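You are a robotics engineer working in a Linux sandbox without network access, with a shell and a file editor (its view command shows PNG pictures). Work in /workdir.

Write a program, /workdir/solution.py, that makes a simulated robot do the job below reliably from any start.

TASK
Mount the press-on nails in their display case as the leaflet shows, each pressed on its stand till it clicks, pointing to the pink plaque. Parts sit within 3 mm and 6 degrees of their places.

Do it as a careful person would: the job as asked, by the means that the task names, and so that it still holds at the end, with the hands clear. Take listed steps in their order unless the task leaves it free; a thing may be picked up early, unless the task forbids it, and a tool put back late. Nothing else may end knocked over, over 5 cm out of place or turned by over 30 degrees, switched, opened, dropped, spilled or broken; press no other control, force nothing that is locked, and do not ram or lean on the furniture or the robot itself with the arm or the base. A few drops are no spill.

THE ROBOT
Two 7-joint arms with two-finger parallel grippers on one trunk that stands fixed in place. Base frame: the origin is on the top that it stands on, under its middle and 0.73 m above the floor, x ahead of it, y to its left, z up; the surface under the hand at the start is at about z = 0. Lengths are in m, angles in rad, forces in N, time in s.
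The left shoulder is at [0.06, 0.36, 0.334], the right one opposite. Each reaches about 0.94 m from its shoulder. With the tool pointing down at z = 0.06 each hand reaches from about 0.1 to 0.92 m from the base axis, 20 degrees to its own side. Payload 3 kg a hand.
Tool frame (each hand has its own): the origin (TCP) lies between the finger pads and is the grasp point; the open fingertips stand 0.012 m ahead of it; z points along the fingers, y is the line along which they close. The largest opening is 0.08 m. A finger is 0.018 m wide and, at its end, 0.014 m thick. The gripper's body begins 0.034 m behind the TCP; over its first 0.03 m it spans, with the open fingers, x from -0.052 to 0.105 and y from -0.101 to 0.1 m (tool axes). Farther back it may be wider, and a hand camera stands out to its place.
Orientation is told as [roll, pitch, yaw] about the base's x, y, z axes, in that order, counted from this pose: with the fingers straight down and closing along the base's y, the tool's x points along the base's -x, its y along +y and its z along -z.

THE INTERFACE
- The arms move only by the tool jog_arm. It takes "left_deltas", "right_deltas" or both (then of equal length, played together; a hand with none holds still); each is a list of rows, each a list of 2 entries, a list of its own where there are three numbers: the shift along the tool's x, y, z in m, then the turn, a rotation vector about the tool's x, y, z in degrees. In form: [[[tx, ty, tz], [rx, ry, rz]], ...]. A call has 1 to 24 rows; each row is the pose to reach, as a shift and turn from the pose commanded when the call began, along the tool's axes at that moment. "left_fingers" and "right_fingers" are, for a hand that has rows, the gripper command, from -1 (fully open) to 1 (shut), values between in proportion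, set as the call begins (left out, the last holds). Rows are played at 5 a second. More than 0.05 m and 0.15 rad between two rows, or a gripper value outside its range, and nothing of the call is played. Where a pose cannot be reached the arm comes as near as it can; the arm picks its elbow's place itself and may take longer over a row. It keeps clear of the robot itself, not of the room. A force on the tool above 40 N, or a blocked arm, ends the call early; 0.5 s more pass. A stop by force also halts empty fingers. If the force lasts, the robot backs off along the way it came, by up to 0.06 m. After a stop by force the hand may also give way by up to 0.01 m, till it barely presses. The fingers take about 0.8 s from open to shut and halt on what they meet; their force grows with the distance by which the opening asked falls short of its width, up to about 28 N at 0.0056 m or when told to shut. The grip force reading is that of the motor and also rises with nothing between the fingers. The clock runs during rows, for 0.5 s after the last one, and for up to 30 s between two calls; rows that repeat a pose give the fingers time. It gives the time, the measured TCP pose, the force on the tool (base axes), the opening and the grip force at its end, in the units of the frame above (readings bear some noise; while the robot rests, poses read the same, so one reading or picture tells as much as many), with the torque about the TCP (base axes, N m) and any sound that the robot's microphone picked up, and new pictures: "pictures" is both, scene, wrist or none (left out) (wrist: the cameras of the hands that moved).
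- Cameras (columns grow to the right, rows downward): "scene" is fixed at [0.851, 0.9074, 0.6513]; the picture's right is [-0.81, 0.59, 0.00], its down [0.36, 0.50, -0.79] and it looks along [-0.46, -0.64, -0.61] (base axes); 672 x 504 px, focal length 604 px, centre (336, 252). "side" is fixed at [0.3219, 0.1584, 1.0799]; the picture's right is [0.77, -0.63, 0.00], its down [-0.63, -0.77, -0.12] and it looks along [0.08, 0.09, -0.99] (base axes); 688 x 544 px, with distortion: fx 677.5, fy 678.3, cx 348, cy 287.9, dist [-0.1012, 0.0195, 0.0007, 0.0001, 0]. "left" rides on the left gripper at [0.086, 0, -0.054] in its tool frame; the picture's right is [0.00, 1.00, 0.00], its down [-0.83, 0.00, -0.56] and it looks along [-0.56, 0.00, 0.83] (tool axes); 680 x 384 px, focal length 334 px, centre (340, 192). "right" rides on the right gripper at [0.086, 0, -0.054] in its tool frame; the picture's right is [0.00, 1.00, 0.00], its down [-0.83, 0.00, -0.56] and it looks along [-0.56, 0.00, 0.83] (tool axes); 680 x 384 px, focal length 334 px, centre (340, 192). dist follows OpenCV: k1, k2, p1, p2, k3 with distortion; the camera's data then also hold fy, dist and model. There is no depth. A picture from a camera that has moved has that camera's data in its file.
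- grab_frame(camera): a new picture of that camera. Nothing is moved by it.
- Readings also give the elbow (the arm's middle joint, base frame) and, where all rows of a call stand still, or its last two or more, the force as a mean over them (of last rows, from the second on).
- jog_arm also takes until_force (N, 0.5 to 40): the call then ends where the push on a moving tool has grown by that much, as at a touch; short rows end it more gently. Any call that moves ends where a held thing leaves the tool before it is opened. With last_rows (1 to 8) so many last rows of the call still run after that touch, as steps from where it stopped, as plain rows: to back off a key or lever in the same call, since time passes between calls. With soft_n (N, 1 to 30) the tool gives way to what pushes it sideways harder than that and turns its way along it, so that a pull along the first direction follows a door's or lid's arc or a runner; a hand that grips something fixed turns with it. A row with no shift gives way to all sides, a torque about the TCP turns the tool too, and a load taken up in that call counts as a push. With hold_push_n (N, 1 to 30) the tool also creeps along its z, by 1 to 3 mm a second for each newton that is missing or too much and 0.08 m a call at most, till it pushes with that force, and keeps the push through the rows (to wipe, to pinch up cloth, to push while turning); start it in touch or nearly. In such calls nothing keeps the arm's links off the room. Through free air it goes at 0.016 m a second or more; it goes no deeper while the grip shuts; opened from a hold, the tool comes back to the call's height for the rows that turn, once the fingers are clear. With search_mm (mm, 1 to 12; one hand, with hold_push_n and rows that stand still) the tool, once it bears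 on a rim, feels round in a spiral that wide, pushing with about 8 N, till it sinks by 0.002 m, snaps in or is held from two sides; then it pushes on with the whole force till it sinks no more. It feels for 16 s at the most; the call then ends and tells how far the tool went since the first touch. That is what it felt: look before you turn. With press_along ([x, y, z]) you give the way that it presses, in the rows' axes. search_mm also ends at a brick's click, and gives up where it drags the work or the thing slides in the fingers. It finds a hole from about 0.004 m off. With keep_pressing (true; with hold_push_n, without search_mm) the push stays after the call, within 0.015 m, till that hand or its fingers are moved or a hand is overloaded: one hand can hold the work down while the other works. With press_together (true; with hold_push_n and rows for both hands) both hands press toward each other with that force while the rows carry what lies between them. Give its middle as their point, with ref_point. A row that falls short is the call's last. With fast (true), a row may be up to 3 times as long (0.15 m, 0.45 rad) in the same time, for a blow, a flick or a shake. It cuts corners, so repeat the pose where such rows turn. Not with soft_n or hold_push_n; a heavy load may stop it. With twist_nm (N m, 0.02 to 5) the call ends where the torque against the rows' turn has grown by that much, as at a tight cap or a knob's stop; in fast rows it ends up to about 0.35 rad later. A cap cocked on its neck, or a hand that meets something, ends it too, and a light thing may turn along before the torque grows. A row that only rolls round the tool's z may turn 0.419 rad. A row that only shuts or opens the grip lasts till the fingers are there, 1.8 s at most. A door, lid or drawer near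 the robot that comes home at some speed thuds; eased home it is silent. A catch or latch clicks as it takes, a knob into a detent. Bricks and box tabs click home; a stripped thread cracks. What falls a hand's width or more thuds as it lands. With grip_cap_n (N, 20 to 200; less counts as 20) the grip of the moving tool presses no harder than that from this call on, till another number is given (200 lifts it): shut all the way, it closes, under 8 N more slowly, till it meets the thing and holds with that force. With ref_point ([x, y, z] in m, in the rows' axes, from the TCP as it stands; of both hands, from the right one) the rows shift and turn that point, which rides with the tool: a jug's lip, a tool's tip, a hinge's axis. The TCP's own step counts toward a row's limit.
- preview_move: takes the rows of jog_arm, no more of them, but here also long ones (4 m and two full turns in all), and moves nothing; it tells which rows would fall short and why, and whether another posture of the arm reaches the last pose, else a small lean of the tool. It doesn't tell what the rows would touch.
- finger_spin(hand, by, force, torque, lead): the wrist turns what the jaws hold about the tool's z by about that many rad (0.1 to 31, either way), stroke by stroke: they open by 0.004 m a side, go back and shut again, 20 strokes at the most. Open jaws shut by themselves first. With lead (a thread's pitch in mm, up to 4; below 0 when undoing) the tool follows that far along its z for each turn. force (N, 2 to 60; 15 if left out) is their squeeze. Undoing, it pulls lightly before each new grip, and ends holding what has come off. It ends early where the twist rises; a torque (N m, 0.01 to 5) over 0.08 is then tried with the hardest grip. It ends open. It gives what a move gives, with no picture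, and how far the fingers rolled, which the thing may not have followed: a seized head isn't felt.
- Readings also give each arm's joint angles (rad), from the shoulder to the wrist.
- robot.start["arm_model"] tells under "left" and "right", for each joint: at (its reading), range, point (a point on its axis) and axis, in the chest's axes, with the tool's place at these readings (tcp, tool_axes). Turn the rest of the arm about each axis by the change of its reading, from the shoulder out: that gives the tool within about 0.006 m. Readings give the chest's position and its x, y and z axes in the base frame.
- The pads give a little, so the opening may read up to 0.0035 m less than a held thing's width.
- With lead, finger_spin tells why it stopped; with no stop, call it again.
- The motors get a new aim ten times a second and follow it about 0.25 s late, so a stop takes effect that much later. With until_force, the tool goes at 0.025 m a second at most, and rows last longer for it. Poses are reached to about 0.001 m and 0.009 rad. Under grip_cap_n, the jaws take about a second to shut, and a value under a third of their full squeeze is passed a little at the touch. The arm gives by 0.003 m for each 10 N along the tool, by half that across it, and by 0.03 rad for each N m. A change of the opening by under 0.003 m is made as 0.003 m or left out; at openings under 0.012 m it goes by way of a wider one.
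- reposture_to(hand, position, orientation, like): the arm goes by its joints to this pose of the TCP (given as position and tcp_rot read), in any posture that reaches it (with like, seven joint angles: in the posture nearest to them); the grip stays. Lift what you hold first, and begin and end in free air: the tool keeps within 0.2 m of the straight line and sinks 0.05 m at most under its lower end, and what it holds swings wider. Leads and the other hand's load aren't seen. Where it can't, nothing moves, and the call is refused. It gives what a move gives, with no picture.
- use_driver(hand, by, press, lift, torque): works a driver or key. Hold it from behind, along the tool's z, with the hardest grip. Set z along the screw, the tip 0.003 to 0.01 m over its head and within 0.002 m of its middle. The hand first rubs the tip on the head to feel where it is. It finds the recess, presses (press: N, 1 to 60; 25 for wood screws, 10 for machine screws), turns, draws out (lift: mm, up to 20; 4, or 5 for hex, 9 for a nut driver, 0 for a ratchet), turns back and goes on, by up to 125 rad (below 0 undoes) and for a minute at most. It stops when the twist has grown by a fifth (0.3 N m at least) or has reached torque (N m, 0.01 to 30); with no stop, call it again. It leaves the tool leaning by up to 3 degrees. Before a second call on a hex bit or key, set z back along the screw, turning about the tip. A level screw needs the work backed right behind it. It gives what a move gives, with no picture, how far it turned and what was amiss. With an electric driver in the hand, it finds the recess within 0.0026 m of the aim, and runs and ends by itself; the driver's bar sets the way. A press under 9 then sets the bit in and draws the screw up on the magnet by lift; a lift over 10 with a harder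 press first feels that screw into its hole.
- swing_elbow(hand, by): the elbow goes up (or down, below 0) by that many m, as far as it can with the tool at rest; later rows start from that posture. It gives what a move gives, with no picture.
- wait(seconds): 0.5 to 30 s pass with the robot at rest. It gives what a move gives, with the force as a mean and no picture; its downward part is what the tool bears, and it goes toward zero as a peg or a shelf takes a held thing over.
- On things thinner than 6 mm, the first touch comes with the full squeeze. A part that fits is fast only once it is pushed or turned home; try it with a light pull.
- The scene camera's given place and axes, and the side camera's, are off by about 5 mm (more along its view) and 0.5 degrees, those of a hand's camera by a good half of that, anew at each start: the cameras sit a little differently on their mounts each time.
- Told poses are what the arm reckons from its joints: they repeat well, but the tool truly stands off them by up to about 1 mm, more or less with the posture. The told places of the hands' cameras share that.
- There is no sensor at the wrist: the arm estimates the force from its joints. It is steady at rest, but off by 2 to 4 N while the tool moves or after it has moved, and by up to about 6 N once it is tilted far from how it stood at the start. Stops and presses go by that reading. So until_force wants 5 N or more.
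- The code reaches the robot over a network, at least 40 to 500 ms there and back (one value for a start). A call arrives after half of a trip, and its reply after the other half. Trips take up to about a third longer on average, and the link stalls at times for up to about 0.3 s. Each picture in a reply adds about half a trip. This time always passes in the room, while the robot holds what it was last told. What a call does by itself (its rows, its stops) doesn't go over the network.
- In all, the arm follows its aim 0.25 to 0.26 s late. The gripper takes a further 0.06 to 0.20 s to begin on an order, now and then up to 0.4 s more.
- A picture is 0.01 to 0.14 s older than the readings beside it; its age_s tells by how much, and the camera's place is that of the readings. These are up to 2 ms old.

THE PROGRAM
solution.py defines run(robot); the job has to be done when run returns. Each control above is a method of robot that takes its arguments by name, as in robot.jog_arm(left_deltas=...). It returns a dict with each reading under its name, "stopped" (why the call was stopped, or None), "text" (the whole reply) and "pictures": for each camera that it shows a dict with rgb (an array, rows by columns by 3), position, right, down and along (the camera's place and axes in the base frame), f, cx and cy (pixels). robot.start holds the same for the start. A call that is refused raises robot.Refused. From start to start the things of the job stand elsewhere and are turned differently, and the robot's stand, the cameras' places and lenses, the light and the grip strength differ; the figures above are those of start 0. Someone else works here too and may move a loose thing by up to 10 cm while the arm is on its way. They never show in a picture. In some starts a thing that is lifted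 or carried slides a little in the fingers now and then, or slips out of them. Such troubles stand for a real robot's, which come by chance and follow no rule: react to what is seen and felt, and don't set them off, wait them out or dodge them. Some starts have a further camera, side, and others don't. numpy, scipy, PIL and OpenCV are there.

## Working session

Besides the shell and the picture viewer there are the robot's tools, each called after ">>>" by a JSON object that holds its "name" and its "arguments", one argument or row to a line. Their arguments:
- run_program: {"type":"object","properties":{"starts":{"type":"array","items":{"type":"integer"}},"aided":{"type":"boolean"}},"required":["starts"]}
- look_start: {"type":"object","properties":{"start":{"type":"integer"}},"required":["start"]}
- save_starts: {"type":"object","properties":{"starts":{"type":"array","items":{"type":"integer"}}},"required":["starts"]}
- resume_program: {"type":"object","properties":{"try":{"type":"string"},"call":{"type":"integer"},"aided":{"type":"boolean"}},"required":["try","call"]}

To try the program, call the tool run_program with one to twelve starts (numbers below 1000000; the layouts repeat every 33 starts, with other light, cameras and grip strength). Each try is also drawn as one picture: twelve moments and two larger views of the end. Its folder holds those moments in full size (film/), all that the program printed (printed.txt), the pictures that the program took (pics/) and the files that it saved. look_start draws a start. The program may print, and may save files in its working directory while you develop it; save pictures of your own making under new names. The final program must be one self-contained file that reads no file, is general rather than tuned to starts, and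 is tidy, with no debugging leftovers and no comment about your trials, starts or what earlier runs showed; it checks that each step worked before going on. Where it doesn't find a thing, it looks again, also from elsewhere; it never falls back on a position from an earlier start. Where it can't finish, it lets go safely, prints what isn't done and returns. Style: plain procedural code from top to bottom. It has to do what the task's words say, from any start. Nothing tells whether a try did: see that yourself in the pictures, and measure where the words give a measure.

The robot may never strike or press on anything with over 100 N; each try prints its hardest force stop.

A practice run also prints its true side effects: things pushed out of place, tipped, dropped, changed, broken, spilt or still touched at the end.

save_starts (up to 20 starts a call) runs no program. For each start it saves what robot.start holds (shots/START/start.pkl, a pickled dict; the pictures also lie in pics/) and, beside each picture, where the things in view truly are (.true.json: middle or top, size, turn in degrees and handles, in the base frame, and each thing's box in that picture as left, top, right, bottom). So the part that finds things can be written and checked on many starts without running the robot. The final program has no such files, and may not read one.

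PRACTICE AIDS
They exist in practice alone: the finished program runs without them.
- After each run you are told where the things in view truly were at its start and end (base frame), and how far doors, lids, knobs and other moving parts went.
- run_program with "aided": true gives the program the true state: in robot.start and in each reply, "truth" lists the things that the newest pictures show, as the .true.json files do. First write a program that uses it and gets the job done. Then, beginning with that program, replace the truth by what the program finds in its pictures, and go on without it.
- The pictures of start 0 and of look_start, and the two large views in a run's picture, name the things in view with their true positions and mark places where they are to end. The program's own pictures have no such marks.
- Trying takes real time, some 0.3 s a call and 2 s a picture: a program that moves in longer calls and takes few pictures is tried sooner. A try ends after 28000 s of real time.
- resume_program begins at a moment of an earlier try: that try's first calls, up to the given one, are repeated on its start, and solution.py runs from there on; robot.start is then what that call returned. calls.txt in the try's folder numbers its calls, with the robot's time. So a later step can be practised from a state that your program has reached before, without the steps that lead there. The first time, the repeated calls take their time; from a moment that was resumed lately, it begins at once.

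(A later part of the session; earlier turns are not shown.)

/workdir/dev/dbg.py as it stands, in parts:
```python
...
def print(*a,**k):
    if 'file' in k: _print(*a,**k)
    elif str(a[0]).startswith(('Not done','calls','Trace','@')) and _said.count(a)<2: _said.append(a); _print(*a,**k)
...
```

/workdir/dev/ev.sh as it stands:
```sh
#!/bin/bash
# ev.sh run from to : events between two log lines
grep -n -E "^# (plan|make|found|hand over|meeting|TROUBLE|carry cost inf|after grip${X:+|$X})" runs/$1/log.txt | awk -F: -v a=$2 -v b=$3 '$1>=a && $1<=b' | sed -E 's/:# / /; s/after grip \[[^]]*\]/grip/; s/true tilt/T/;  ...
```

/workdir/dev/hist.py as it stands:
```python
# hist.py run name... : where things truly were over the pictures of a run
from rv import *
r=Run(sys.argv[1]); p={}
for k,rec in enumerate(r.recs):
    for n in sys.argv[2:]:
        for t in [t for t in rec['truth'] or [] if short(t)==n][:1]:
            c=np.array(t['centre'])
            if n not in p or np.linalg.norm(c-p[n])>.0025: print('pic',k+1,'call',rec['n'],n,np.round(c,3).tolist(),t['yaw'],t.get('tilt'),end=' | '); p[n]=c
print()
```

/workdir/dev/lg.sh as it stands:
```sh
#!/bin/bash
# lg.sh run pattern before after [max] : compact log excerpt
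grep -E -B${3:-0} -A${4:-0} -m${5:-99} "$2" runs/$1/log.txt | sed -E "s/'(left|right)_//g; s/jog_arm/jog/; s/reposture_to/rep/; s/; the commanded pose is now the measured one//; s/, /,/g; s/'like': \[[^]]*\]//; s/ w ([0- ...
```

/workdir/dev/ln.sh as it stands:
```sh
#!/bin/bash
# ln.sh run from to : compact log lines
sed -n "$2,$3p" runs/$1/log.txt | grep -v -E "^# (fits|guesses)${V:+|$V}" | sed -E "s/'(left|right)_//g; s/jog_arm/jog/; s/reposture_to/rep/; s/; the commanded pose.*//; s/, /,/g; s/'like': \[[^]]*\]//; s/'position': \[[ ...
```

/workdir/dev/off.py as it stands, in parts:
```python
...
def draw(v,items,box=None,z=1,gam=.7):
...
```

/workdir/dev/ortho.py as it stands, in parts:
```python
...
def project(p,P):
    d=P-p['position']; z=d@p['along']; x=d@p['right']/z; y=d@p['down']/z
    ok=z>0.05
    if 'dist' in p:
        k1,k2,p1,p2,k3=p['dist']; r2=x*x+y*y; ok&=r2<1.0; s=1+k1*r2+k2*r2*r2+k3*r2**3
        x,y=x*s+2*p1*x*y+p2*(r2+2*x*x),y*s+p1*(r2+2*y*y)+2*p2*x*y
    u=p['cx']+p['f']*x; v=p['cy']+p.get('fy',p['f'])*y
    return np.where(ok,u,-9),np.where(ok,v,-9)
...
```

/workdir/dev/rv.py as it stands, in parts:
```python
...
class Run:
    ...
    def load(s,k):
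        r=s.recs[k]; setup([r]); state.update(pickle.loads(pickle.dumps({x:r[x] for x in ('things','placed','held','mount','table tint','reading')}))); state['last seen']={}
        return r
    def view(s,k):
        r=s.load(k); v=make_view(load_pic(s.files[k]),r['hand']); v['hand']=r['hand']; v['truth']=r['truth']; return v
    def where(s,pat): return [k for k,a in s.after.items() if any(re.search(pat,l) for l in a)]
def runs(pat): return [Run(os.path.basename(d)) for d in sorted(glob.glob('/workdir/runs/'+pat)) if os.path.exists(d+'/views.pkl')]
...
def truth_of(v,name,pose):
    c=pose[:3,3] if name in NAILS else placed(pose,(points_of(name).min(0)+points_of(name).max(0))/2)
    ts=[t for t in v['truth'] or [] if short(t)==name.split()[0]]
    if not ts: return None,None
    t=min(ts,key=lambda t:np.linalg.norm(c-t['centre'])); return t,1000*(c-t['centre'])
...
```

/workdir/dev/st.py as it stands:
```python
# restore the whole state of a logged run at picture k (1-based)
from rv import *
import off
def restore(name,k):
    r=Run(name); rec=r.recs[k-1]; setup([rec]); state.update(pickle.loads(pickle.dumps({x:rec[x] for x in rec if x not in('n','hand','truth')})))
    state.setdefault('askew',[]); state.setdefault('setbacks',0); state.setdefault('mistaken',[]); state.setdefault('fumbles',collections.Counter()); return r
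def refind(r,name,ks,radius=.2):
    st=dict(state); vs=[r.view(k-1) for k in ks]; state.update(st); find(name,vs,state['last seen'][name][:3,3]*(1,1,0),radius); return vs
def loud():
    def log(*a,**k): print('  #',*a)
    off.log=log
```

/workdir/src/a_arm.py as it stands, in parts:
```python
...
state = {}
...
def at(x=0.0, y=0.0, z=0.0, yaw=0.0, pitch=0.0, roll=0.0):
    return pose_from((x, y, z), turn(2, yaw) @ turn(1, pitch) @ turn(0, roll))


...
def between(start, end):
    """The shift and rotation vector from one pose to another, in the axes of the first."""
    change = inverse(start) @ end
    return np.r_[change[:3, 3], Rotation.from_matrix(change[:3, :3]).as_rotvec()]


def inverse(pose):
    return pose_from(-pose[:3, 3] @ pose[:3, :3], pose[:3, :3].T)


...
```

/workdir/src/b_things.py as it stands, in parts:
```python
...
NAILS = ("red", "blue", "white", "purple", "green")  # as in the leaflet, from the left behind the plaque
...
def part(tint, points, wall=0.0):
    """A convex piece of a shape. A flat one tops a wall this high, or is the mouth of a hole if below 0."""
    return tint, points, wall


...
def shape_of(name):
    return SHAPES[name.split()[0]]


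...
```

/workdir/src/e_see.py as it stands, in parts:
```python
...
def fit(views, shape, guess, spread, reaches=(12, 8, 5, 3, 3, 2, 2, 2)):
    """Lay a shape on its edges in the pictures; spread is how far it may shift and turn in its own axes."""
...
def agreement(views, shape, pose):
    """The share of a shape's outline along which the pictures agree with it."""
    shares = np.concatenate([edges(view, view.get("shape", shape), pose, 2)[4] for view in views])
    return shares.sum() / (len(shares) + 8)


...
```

View /tmp/v.png

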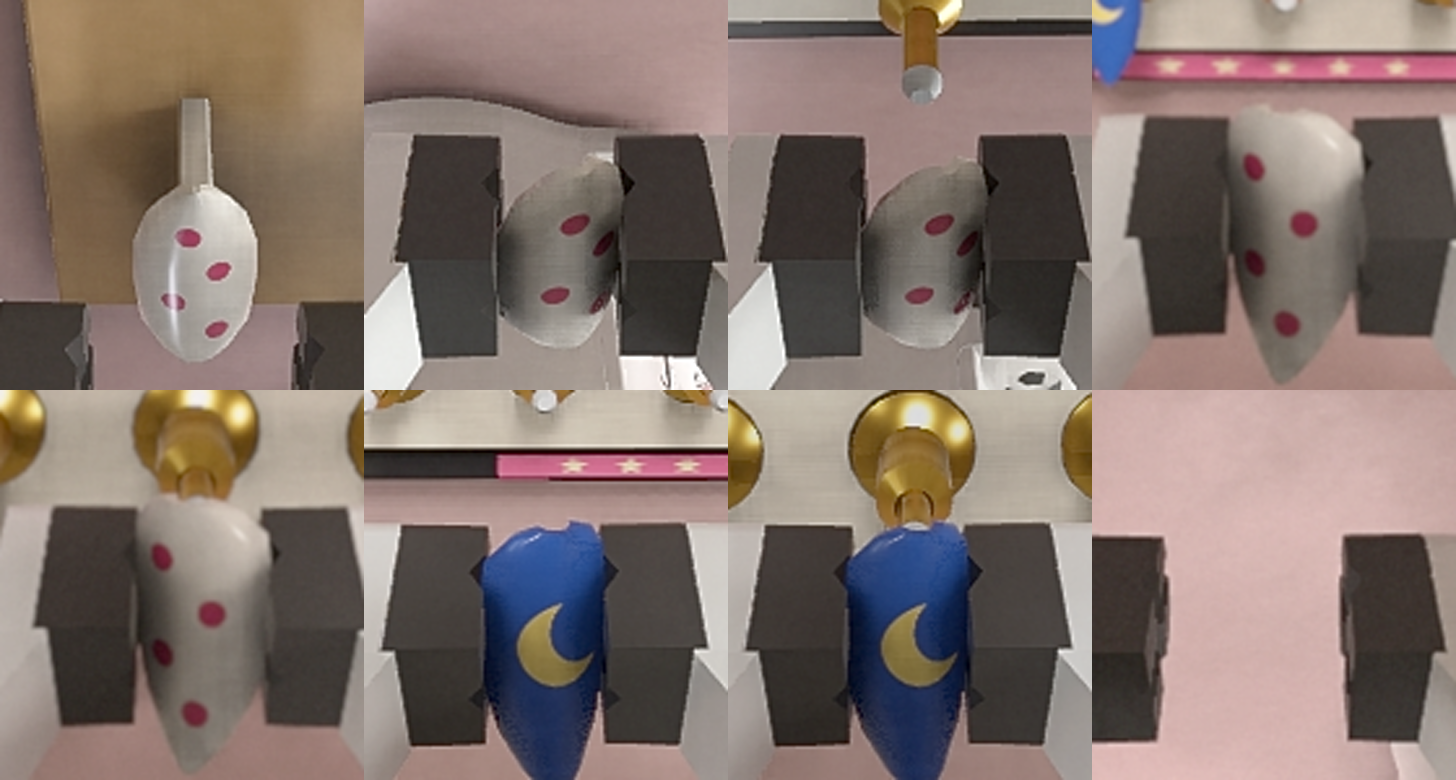

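```bash
cd /workdir/dev; cat > ask.py <<'E'
from rv import *
data=[]
for r in runs('0[34][09]_*'):
    if not r.files: continue
    for k in r.where('in hand (red|blue|white|purple|green)'):
        v=r.view(k); h=state['held']
        if not h: continue
        n=h['name']; g=v['tool']@inverse(h['as taken']); t,e=truth_of(v,n,g)
        if t is None or g[2,2]<.9: continue
        v['tints']={k:v['tints'][k] for k in ('pale',n) if k in v['tints']}
        data.append((r.d.split('start')[1],k+1,n,v,g,t.get('tilt'),e))
pickle.dump(data,open('/tmp/inhand.pkl','wb')); print(len(data))
E
python3 ask.py; cat > ask2.py <<'E'
from rv import *
data=pickle.load(open('/tmp/inhand.pkl','rb')); rows=[]
for run,k,n,v,g,T,e in data:
    sh=shape_of(n); low=[part(t,p+(0,-.002,.003)) for t,p,_ in sh]; g=g@at(0,.002,-.003)
    lv=max(agreement([v],low,fit([v],low,at(z=-s)@g,[0.0003, 0.0008, 0.002, 0.02, 0.01, 0.05],(10,6,4,3,2,2,2))) for s in (0,.005,.01))
    fs=[fit([v],low,g@at(pitch=p,roll=r),[.0003,.001,.001,.15,.15,.05],(10,6,4,3,2,2,2)) for p,r in ((0,0),(.3,0),(-.3,0),(0,.3),(0,-.3))]
    a=[agreement([v],low,f) for f in fs]; b=between(g,fs[np.argmax(a)])
    rows.append((T,run,k,n,round(lv,2),round(max(a),2),np.degrees(b[3:]).round(0)))
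pickle.dump(rows,open('/tmp/rows.pkl','wb'))
for r in sorted(rows,key=lambda r:-r[0]):
    if r[0]>5 or r[5]-r[4]>.07 or r[4]<.35: print(*r)
for n in NAILS: print(n,np.percentile([r[4] for r in rows if r[3]==n and r[0]<6],[0,10,25,50]))
E
python3 ask2.py | head -60
```

```text
192
25 18 44 red 0.2 0.63 [-10. -17.  -1.]
25 1018 74 white 0.11 0.11 [-1.  0.  0.]
25 1018 75 white 0.13 0.25 [ -2. -17.  -1.]
24 1013 109 purple 0.09 0.14 [17.  2. -0.]
23 1013 108 purple 0.11 0.18 [17.  4. -0.]
23 993 106 blue 0.56 0.66 [ 0. 18. -1.]
23 993 168 purple 0.35 0.4 [  0. -14.   0.]
23 993 169 purple 0.34 0.35 [-0. -0.  1.]
22 993 105 blue 0.53 0.61 [ 0. 17. -1.]
21 17 68 purple 0.33 0.47 [-0. 19. -1.]
20 17 67 purple 0.36 0.47 [ 0. 18. -1.]
20 993 122 white 0.53 0.7 [  1. -18.   1.]
20 993 123 white 0.49 0.63 [ -0. -18.   2.]
19 1016 123 purple 0.39 0.44 [  1. -15.   1.]
19 1016 124 purple 0.42 0.57 [  1. -17.   1.]
17 18 71 blue 0.2 0.5 [ -3. -14.   0.]
16 18 130 white 0.4 0.48 [  2. -14.   1.]
4 1022 86 purple 0.3 0.5 [-3.  3.  1.]
4 1022 87 purple 0.37 0.48 [-1.  3.  0.]
2 27 117 green 0.5 0.61 [-3. -1. -1.]
2 27 118 green 0.52 0.63 [-3. -2. -1.]
2 1022 113 green 0.5 0.75 [ 4. -7.  2.]
2 994 99 green 0.42 0.62 [-3. -2. -1.]
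1 18 129 white 0.32 0.34 [7. 0. 0.]
1 18 138 white 0.41 0.53 [ 2.  1. -0.]
1 18 145 white 0.23 0.49 [ 2. -1. -0.]
1 18 152 white 0.33 0.35 [-0. -3. -0.]
1 18 181 white 0.28 0.4 [ 7. -1. -0.]
1 21 51 red 0.31 0.28 [19. -0. -1.]
1 24 65 white 0.21 0.2 [-19.  -0.   0.]
1 24 66 white 0.39 0.52 [ 1. 17.  0.]
1 25 79 white 0.24 0.23 [1. 1. 0.]
1 25 80 white 0.23 0.22 [1. 0. 1.]
1 1010 69 red 0.1 0.04 [-17.   0.  -0.]
1 1010 70 red 0.52 0.62 [-0.  6.  0.]
1 1011 79 blue 0.63 0.71 [ 2. -0. -1.]
1 1016 138 purple 0.24 0.36 [ -1. -15.   0.]
1 994 90 purple 0.34 0.35 [-2. -0. -1.]
0 21 50 red 0.31 0.3 [-3. -0. -0.]
0 994 65 red 0.37 0.47 [ 6. -1. -1.]
0 994 66 red 0.38 0.48 [ 6. -1. -1.]
0 994 91 purple 0.27 0.31 [-2.  0. -1.]
red [0.1  0.38 0.63 0.71]
blue [0.41 0.52 0.55 0.61]
white [0.21 0.27 0.39 0.52]
purple [0.24 0.32 0.39 0.49]
green [0.42 0.5  0.6  0.67]
```

```bash
cd /workdir/dev; python3 - <<'E'
import pickle,numpy as np
rows=pickle.load(open('/tmp/rows.pkl','rb'))
for r in rows:
    if r[0]<6 and (abs(r[6][1])>8 or abs(r[6][0])>10): print(*r)
E
```

```text
1 18 153 white 0.39 0.41 [-0. 16. -1.]
1 18 174 white 0.48 0.51 [  2. -16.   1.]
1 21 51 red 0.31 0.28 [19. -0. -1.]
1 24 65 white 0.21 0.2 [-19.  -0.   0.]
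1 24 66 white 0.39 0.52 [ 1. 17.  0.]
1 1010 69 red 0.1 0.04 [-17.   0.  -0.]
2 1010 119 purple 0.58 0.53 [  1. -16.  -0.]
1 1016 138 purple 0.24 0.36 [ -1. -15.   0.]
1 1021 97 blue 0.7 0.7 [ 1.  9. -1.]
5 1021 126 green 0.68 0.67 [ 1. 11. -0.]
2 1022 73 blue 0.5 0.5 [-2. -9.  2.]
1 1022 79 white 0.51 0.51 [ -2. -10.  -0.]
```

```bash
cd /workdir; V=xxx dev/ln.sh 040_start994 884 916 | grep -E "picture|found|confirm|plan|make"; echo; dev/ln.sh 040_start1021 855 895 | grep -E "picture|placed";  dev/ln.sh 040_start1021 1050 1085 | grep -E "picture|placed|found"; cd dev; cat > /tmp/a.py <<'E'
import sys; sys.path.insert(0,'/workdir/dev')
from st import *
ims=[]
for n,name,pat in (('040_start994','green','confirm green'),('040_start1021','white','placed white')):
    r=Run(n)
    for k in r.where(pat)[2:4] if name=='green' else r.where(pat)[:6]:
        v=r.view(k); p=state['things'][name]; c=project(v,p[:3,3]); ims.append(draw(v,[],(c[0]-45,c[1]-45,90,90),4))
cv2.imwrite('/tmp/v.png',np.vstack([np.hstack(ims[:4]),np.hstack(ims[4:])]))
E
python3 /tmp/a.py
```

```text
486 picture 103 left
488 picture 104 left
# found green | err 0.9 -0.4 0.6 yaw -3 tilt 1 T 13
490 picture 105 left
492 picture 106 left
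# confirm base 0.71 moved [-0.1 -0.8 -0.3 -0.0 0.0 -0.6] | err 1.0 -0.6 6.7 yaw -1 tilt 1 T 0
# plan green right cost 3.4 lean -0.42
496 picture 107 right
# confirm green 0.67 moved [1.3 1.0 -0.0 -0.0 0.0 5.3] | err 0.6 -2.0 0.6 yaw 2 tilt 1 T 13
498 picture 108 right
# confirm green 0.24 moved [-0.1 -0.0 0.1 -0.0 0.0 0.3] | err 0.6 -2.0 0.7 yaw 2 tilt 1 T 13

487 picture 112 left
# placed white 0.51 [0.6 -0.7 -0.0 0.0 -0.0 -10.4] | err 0.1 0.7 -0.9 yaw 14 tilt 0 T 0
491 picture 113 right
# placed white 0.24 [1.4 -1.3 0.0 0.0 -0.0 -5.3] | err 0.6 -0.6 -1.3 yaw 14 tilt 0 T 0
496 picture 114 left
506 picture 115 left
597 picture 129 left
# placed green 0.79 [0.1 0.1 0.0 0.0 -0.0 -1.3] | err 0.4 0.6 1.1 yaw -1 tilt 0 T 0
603 picture 130 right
605 picture 131 right
# placed red 0.86 [0.1 0.1 -0.0 -0.0 -0.0 -0.1] | err -0.0 -0.2 0.2 yaw 0 tilt 0 T 0
# placed blue 0.80 [-0.3 -0.0 -0.1 -0.0 -0.0 -1.9] | err 0.0 -0.6 0.2 yaw 1 tilt 0 T 0
# placed white 0.28 [0.2 0.1 -0.0 -0.0 -0.0 -10.5] | err 0.1 0.0 0.2 yaw 13 tilt 0 T 0
607 picture 132 right
# placed white 0.54 [0.4 -1.2 0.0 0.0 -0.0 -11.2] | err 0.7 -0.8 -0.2 yaw 13 tilt 0 T 0
609 picture 133 right
611 picture 134 right
# found white | err -183.1 -20.6 -55.0 yaw 137 tilt 180 T 0
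613 picture 135 right
```

View /tmp/v.png

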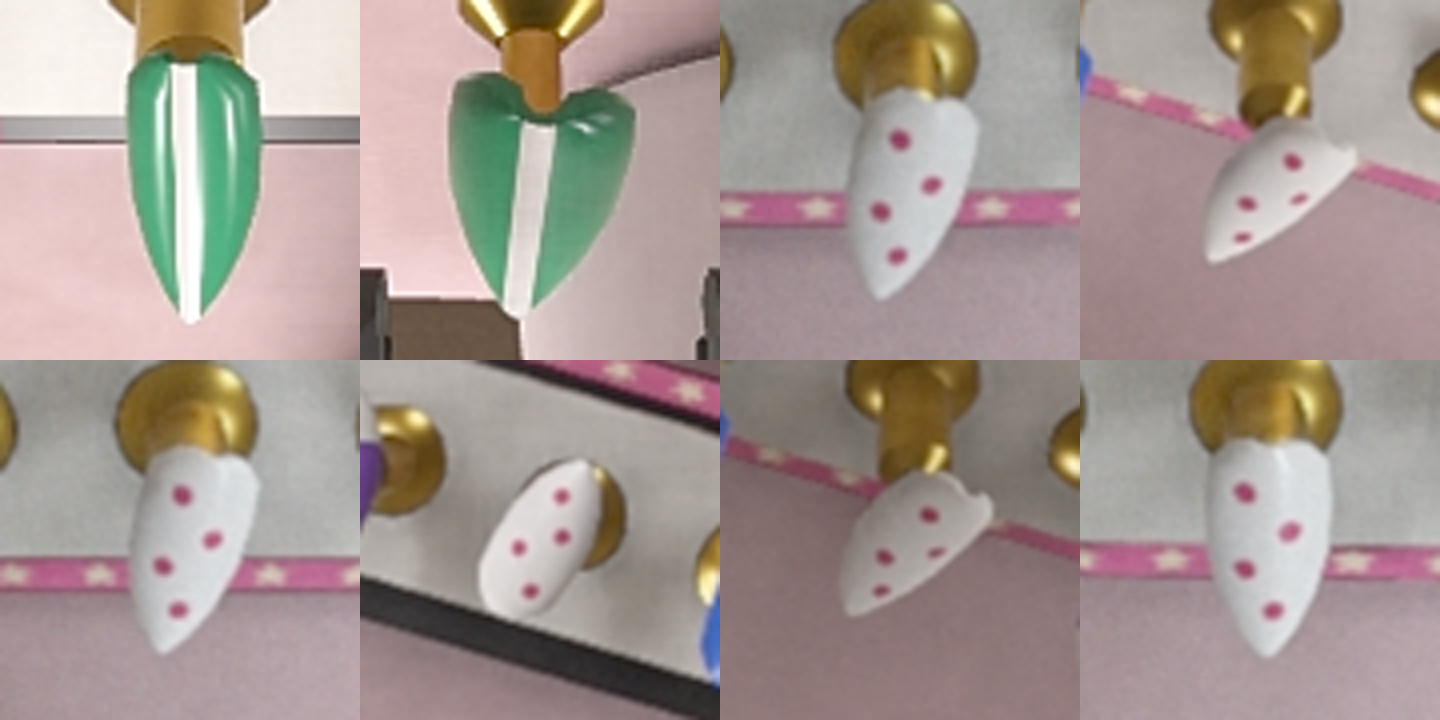

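```bash
cd /workdir; for s in 1010 1018 1021 1015; do n=$(grep -n -m1 -E "force on the tool (exceed|rose|was|reach|went|pass|is)" runs/040_start$s/log.txt | cut -d: -f1); echo "== $s $n"; W=190 dev/ln.sh 040_start$s $((n-3)) $((n+1)); done; echo; W=170 dev/ln.sh 040_start1010 112 116;  dev/ln.sh 040_start1010 322 369 | grep -E "in hand|confirm|lowered" | head -8
```

```text
== 1010 635
# press [0.5 1.8 -0.2 -0.1 0.0 -0.1] [-0.9,-0.9,9.5] False
358 jog r {(2,[[0.0007,0.0002,0.0021])} [0.215,0.2736,0.0753] [-0.004,-0.242,2.354] F [-0.3,-1.5,12.8] w 0.0
# press [0.3 2.5 -0.9 -0.2 0.0 -0.0] [-0.3,-1.5,12.8] False
359 jog r {(2,[[0.0007,0.0006,0.0021])} [0.2153,0.2739,0.0753] [-0.005,-0.241,2.354] F [0.8,-0.3,1.0] w 0.0 ['heard: snap','F passed its limit at 70 N (the readings are from after the stop)
# press [0.3 2.9 -0.9 -0.3 -0.0 -0.0] [0.8,-0.3,1.0] True
== 1018 405
# confirm red 0.61 moved [-0.3 0.8 0.0 0.0 0.0 -1.6] | err 1.0 0.1 -0.2 yaw 2 tilt 180 T 180
216 jog l {(4,[[-0.0008,-0.0002,0.012]),uf: 12} [0.2831,0.0823,0.0212] [0.0,0.004,-0.03] F [0.5,1.1,2.6] w 0.0254
217 jog l {(13,[[-0.0,-0.0,0.018]),uf: 6} [0.2834,0.0827,0.0125] [0.0,0.004,-0.03] F [-0.6,-0.5,2.8] w 0.0254 ['F passed its limit at 40 N (the readings are from after the stop)
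# before grip [0.3 -0.6 -0.6 -0.0 -0.2 -0.2]
== 1021 832
# confirm white 0.59 moved [-0.0 -0.0 -0.2 0.0 0.0 -0.4] | err 0.4 -0.0 -0.3 yaw -0 tilt 0 T 1
470 jog l {(4,[[-0.0,-0.0,0.0122]),uf: 12} [0.3213,0.029,0.0206] [0.002,0.002,-0.721] F [0.3,1.1,1.8] w 0.0241
471 jog l {(13,[[-0.0,0.0,0.018]),uf: 6} [0.3207,0.0297,0.0124] [0.002,0.004,-0.721] F [-0.7,-0.3,1.6] w 0.0241 ['F passed its limit at 40 N (the readings are from after the stop)
# before grip [-0.4 -0.2 -0.6 0.1 -0.2 -0.1]
== 1015 959
# confirm purple 0.36 moved [-0.4 0.2 0.1 0.0 -0.0 0.8] | err -0.7 -0.3 -0.1 yaw 0 tilt 180 T 180
521 jog l {(4,[[-0.0002,-0.0004,0.0121]),uf: 12} [0.3961,0.2763,0.0206] [-0.001,0.0,-2.773] F [0.2,0.9,-0.1] w 0.0232
522 jog l {(14,[[-0.0,0.0,0.018]),uf: 6} [0.3969,0.2763,0.0122] [-0.001,0.0,-2.773] F [-1.0,1.1,0.1] w 0.0232 ['F passed its limit at 40 N (the readings are from after the stop)
# before grip [-0.5 0.1 -1.0 -0.1 0.0 0.1]

57 picture 17 right
# confirm stand 0 0.60 moved [-0.1 -0.1 0.3 0.0 0.0 -0.0] | err 0.2 -0.3 1.4 yaw 0 tilt 0 T 0
58 jog r {(9,[[0.0087,-0.0001,0.0336]),uf: 12} [0.394,0.1877,0.0338] [-0.024,-0.25,1.046] F [-1.4,-0.4,-0.5] w 0.0345 ["F 
# TROUBLE stand in hole 1 the right hand fell short: F 
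# in hand stand 2 0.28 0.04 moved [0.2 0.0 3.5 -0.0 0.2 -0.0] | err -1.6 0.1 4.3 yaw 0 tilt 1 T 1
# confirm base 0.78 moved [-0.7 1.1 -0.1 -0.0 -0.0 0.1] | err -0.7 0.5 6.8 yaw -0 tilt 0 T 0
# in hand stand 2 0.28 0.08 moved [0.2 0.0 3.8 -0.0 0.1 -0.0] | err -0.7 -0.2 4.6 yaw 0 tilt 1 T 1
# confirm base 0.64 moved [0.2 -0.0 0.0 0.0 0.0 0.0] | err -0.5 0.5 6.8 yaw -0 tilt 0 T 0
# lowered (0,0) [-6.4 0.2 6.9 -0.1 0.0 -0.3]
# lowered (-1,0) [-6.1 -0.5 8.7 0.1 0.0 0.1]
# lowered (1,0) [-2.8 0.2 2.2 0.3 0.0 0.1]
# lowered (0,-1) [-6.9 -0.9 6.7 -0.4 0.1 0.1]
```

```bash
cd /workdir; W=175 dev/ln.sh 040_start1010 622 632;  W=250 dev/lg.sh 040_start1010 "^35[5-7] jog" | sed -E 's/.*-> //' | head -1; grep -E "^355 " runs/040_start1010/log.txt | grep -o -E "w 0.0 \[[^]]*\]"; cat runs/03[89]_*/log.txt runs/040_*/log.txt | grep "in hand stand.*err" | sed -E 's/\[//' | awk '{a=($7>$8?$7:$8); b=int(a*10); e=$22; if(e<0)e=-e; n[b]++; if(e>2.5)bad[b]++; m=$12; if(m<-2.5)s[b]++; if(m>2)u[b]++} END{for(b=0;b<10;b++)if(n[b])print b/10,n[b],"bad",bad[b]+0,"slid",s[b]+0,"up",u[b]+0}'
```

```text
# confirm base 0.71 moved [-0.2 -0.6 0.0 -0.0 -0.0 0.2] | err 0.9 -0.3 6.7 yaw -0 tilt 0 T 0
351 jog r {(6,[[0.0199,0.0002,0.0775]),uf: 8} [0.214,0.2711,0.0856] [0.002,-0.241,2.353] F [1.8,-0.8,0.7] w 0.0
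352 jog r {(6,[[-0.0005,0.0,-0.0003])} [0.2132,0.2721,0.0864] [0.002,-0.241,2.353] F [0.5,-0.7,-1.5] w 0.0
353 jog r {(6,[[0.0006,0.0001,0.0001])} [0.2137,0.2714,0.0862] [0.002,-0.241,2.353] F [-0.7,-0.8,0.5] w 0.0
354 jog r {(11,[[0.0034,0.0001,0.0136]),uf: 5} [0.2144,0.2725,0.0767] [0.002,-0.241,2.353] F [1.8,-0.4,-0.7] w 0.0 ["F 
355 jog r {(2,[[0.0005,-0.0,0.0021])} [0.2144,0.2727,0.0765] [0.0,-0.241,2.353] F [1.4,-1.2,2.4] w 0.0
# press [0.4 1.4 0.3 0.0 -0.0 -0.1] [1.4,-1.2,2.4] False
356 jog r {(2,[[0.0006,0.0001,0.0021])} [0.2146,0.2734,0.0763] [0.0,-0.241,2.353] F [-0.2,-1.1,5.3] w 0.0
# press [0.7 2.1 0.1 0.0 -0.0 -0.1] [-0.2,-1.1,5.3] False
357 jog r {(2,[[0.0008,0.0004,0.0021])} [0.2145,0.2731,0.076] [-0.002,-0.242,2.353] F [-0.9,-0.9,9.5] w 0.0
# press [0.5 1.8 -0.2 -0.1 0.0 -0.1] [-0.9,-0.9,9.5] False
664.1 [0.2144,0.2727,0.0765] [0.0,-0.241,2.353] F [1.4,-1.2,2.4] w 0.0 []
w 0.0 [1.11, 0.648, 0.206, 1.899, 0.187, 0.499, -1.244]
0 1 bad 1 slid 1 up 0
0.1 30 bad 15 slid 7 up 5
0.2 44 bad 9 slid 1 up 6
0.3 71 bad 4 slid 1 up 4
0.4 95 bad 0 slid 4 up 0
0.5 101 bad 0 slid 5 up 0
0.6 61 bad 0 slid 2 up 0
0.7 6 bad 0 slid 0 up 0
```

```bash
cd /workdir/dev; python3 hist.py 040_start1010 cover | cut -c1-300; python3 hist.py 040_start1022 cover | cut -c1-300; cd ..; dev/ev.sh 040_start1010 60 135; dev/ln.sh 040_start1015 1240 1350 | grep -E "lowered|placed|found|TROUB" | cut -c1-120;  dev/ln.sh 040_start994 1020 1027 | tail -3
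```

```text
pic 1 call 6 cover [0.503, 0.214, 0.034] -52.0 0 | pic 14 call 42 cover [0.472, 0.164, 0.034] -55.0 0 | pic 161 call 728 cover [0.271, 0.323, 0.139] 45.0 0 | pic 162 call 730 cover [0.27, 0.323, 0.106] 45.0 0 | pic 163 call 737 cover [0.27, 0.322, 0.048] 45.0 0 | 
pic 1 call 6 cover [0.482, 0.078, 0.034] 27.0 0 | pic 103 call 446 cover [0.437, 0.086, 0.034] -63.0 0 | pic 120 call 505 cover [0.402, 0.071, 0.034] -64.0 0 | pic 131 call 547 cover [0.349, 0.225, 0.138] -138.0 0 | pic 132 call 549 cover [0.349, 0.227, 0.105] -139.0 0 | pic 133 call 559 cover [0.34
61 found white | err -0.9 0.7 0.1 yaw -2 tilt 0 T 0
64 found purple | err -1.4 -0.1 0.3 yaw -2 tilt 0 T 0
67 found green | err -0.7 0.3 -0.9 yaw -3 tilt 0 T 0
70 plan base right cost 6.9 lean 0.25
98 grip 0.0699 asked 0 
104 plan stand 0 right cost 1.7 lean -0.25
116 TROUBLE stand in hole 1 the right hand fell short: stopped in row 9 (right hand): the force on the tool ch
126 found cover | err -0.4 1.6 -0.1 yaw -179 tilt 0 T 0
127 plan stand 0 right cost 2.8 lean 0.50
# lowered (0,0) [1.8 -0.1 7.0 -0.3 -0.5 -0.1]
# lowered (-1,0) [1.7 0.2 5.6 0.1 0.3 0.1]
# lowered (1,0) [0.2 -0.1 4.0 0.1 0.3 0.0]
# lowered (0,-1) [0.2 -0.8 2.9 -0.3 0.2 0.1]
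# placed cover 0.15 [0.6 0.7 0.0 -0.0 -0.0 -0.1] | err 0.2 0.4 -1.0 yaw -0 tilt 0 T 0
# placed cover 0.18 [0.6 0.9 0.1 0.1 -0.0 0.1] | err 0.8 0.1 -0.5 yaw -0 tilt 0 T 0
# TROUBLE cover the cover isn't in its place
# found cover | err -95.3 167.0 -14.0 yaw -58 tilt 0 T 0
# placed red 0.46 [0.2 0.2 0.0 -0.0 -0.0 0.3] | err 0.3 -0.3 -0.3 yaw 1 tilt 0 T 0
# placed blue 0.73 [-0.3 -0.3 -0.0 -0.0 -0.0 0.9] | err -0.1 0.8 -0.3 yaw -0 tilt 0 T 0
# placed white 0.18 [0.4 -0.0 0.0 -0.0 0.0 -0.4] | err 0.6 -0.1 -0.2 yaw -1 tilt 0 T 0
# placed white 0.43 [0.4 -0.1 0.0 0.0 -0.0 -1.2] | err -0.0 -0.1 0.1 yaw -1 tilt 0 T 0
# placed stand 4 0.14 [0.2 -0.6 0.0 -0.0 0.0 -0.0] | err -0.2 0.6 1.2 yaw 0 tilt 0 T 0
# placed stand 4 0.17 [0.0 -0.4 -0.0 -0.0 -0.0 -0.0] | err 0.6 0.2 1.1 yaw 0 tilt 0 T 0
# TROUBLE cover the stand 4 isn't in its place
559 rep {} REFUSED it found no way there; nothing moved
560 jog r {(4,[[0.0106,0.0214,0.0023])} [0.2848,0.347,0.1604] [0.007,0.004,0.765] F [0.6,0.6,0.4] w 0.0541 ['right hand out of reach,approached as far
# TROUBLE cover the right hand fell short: out of reach
```

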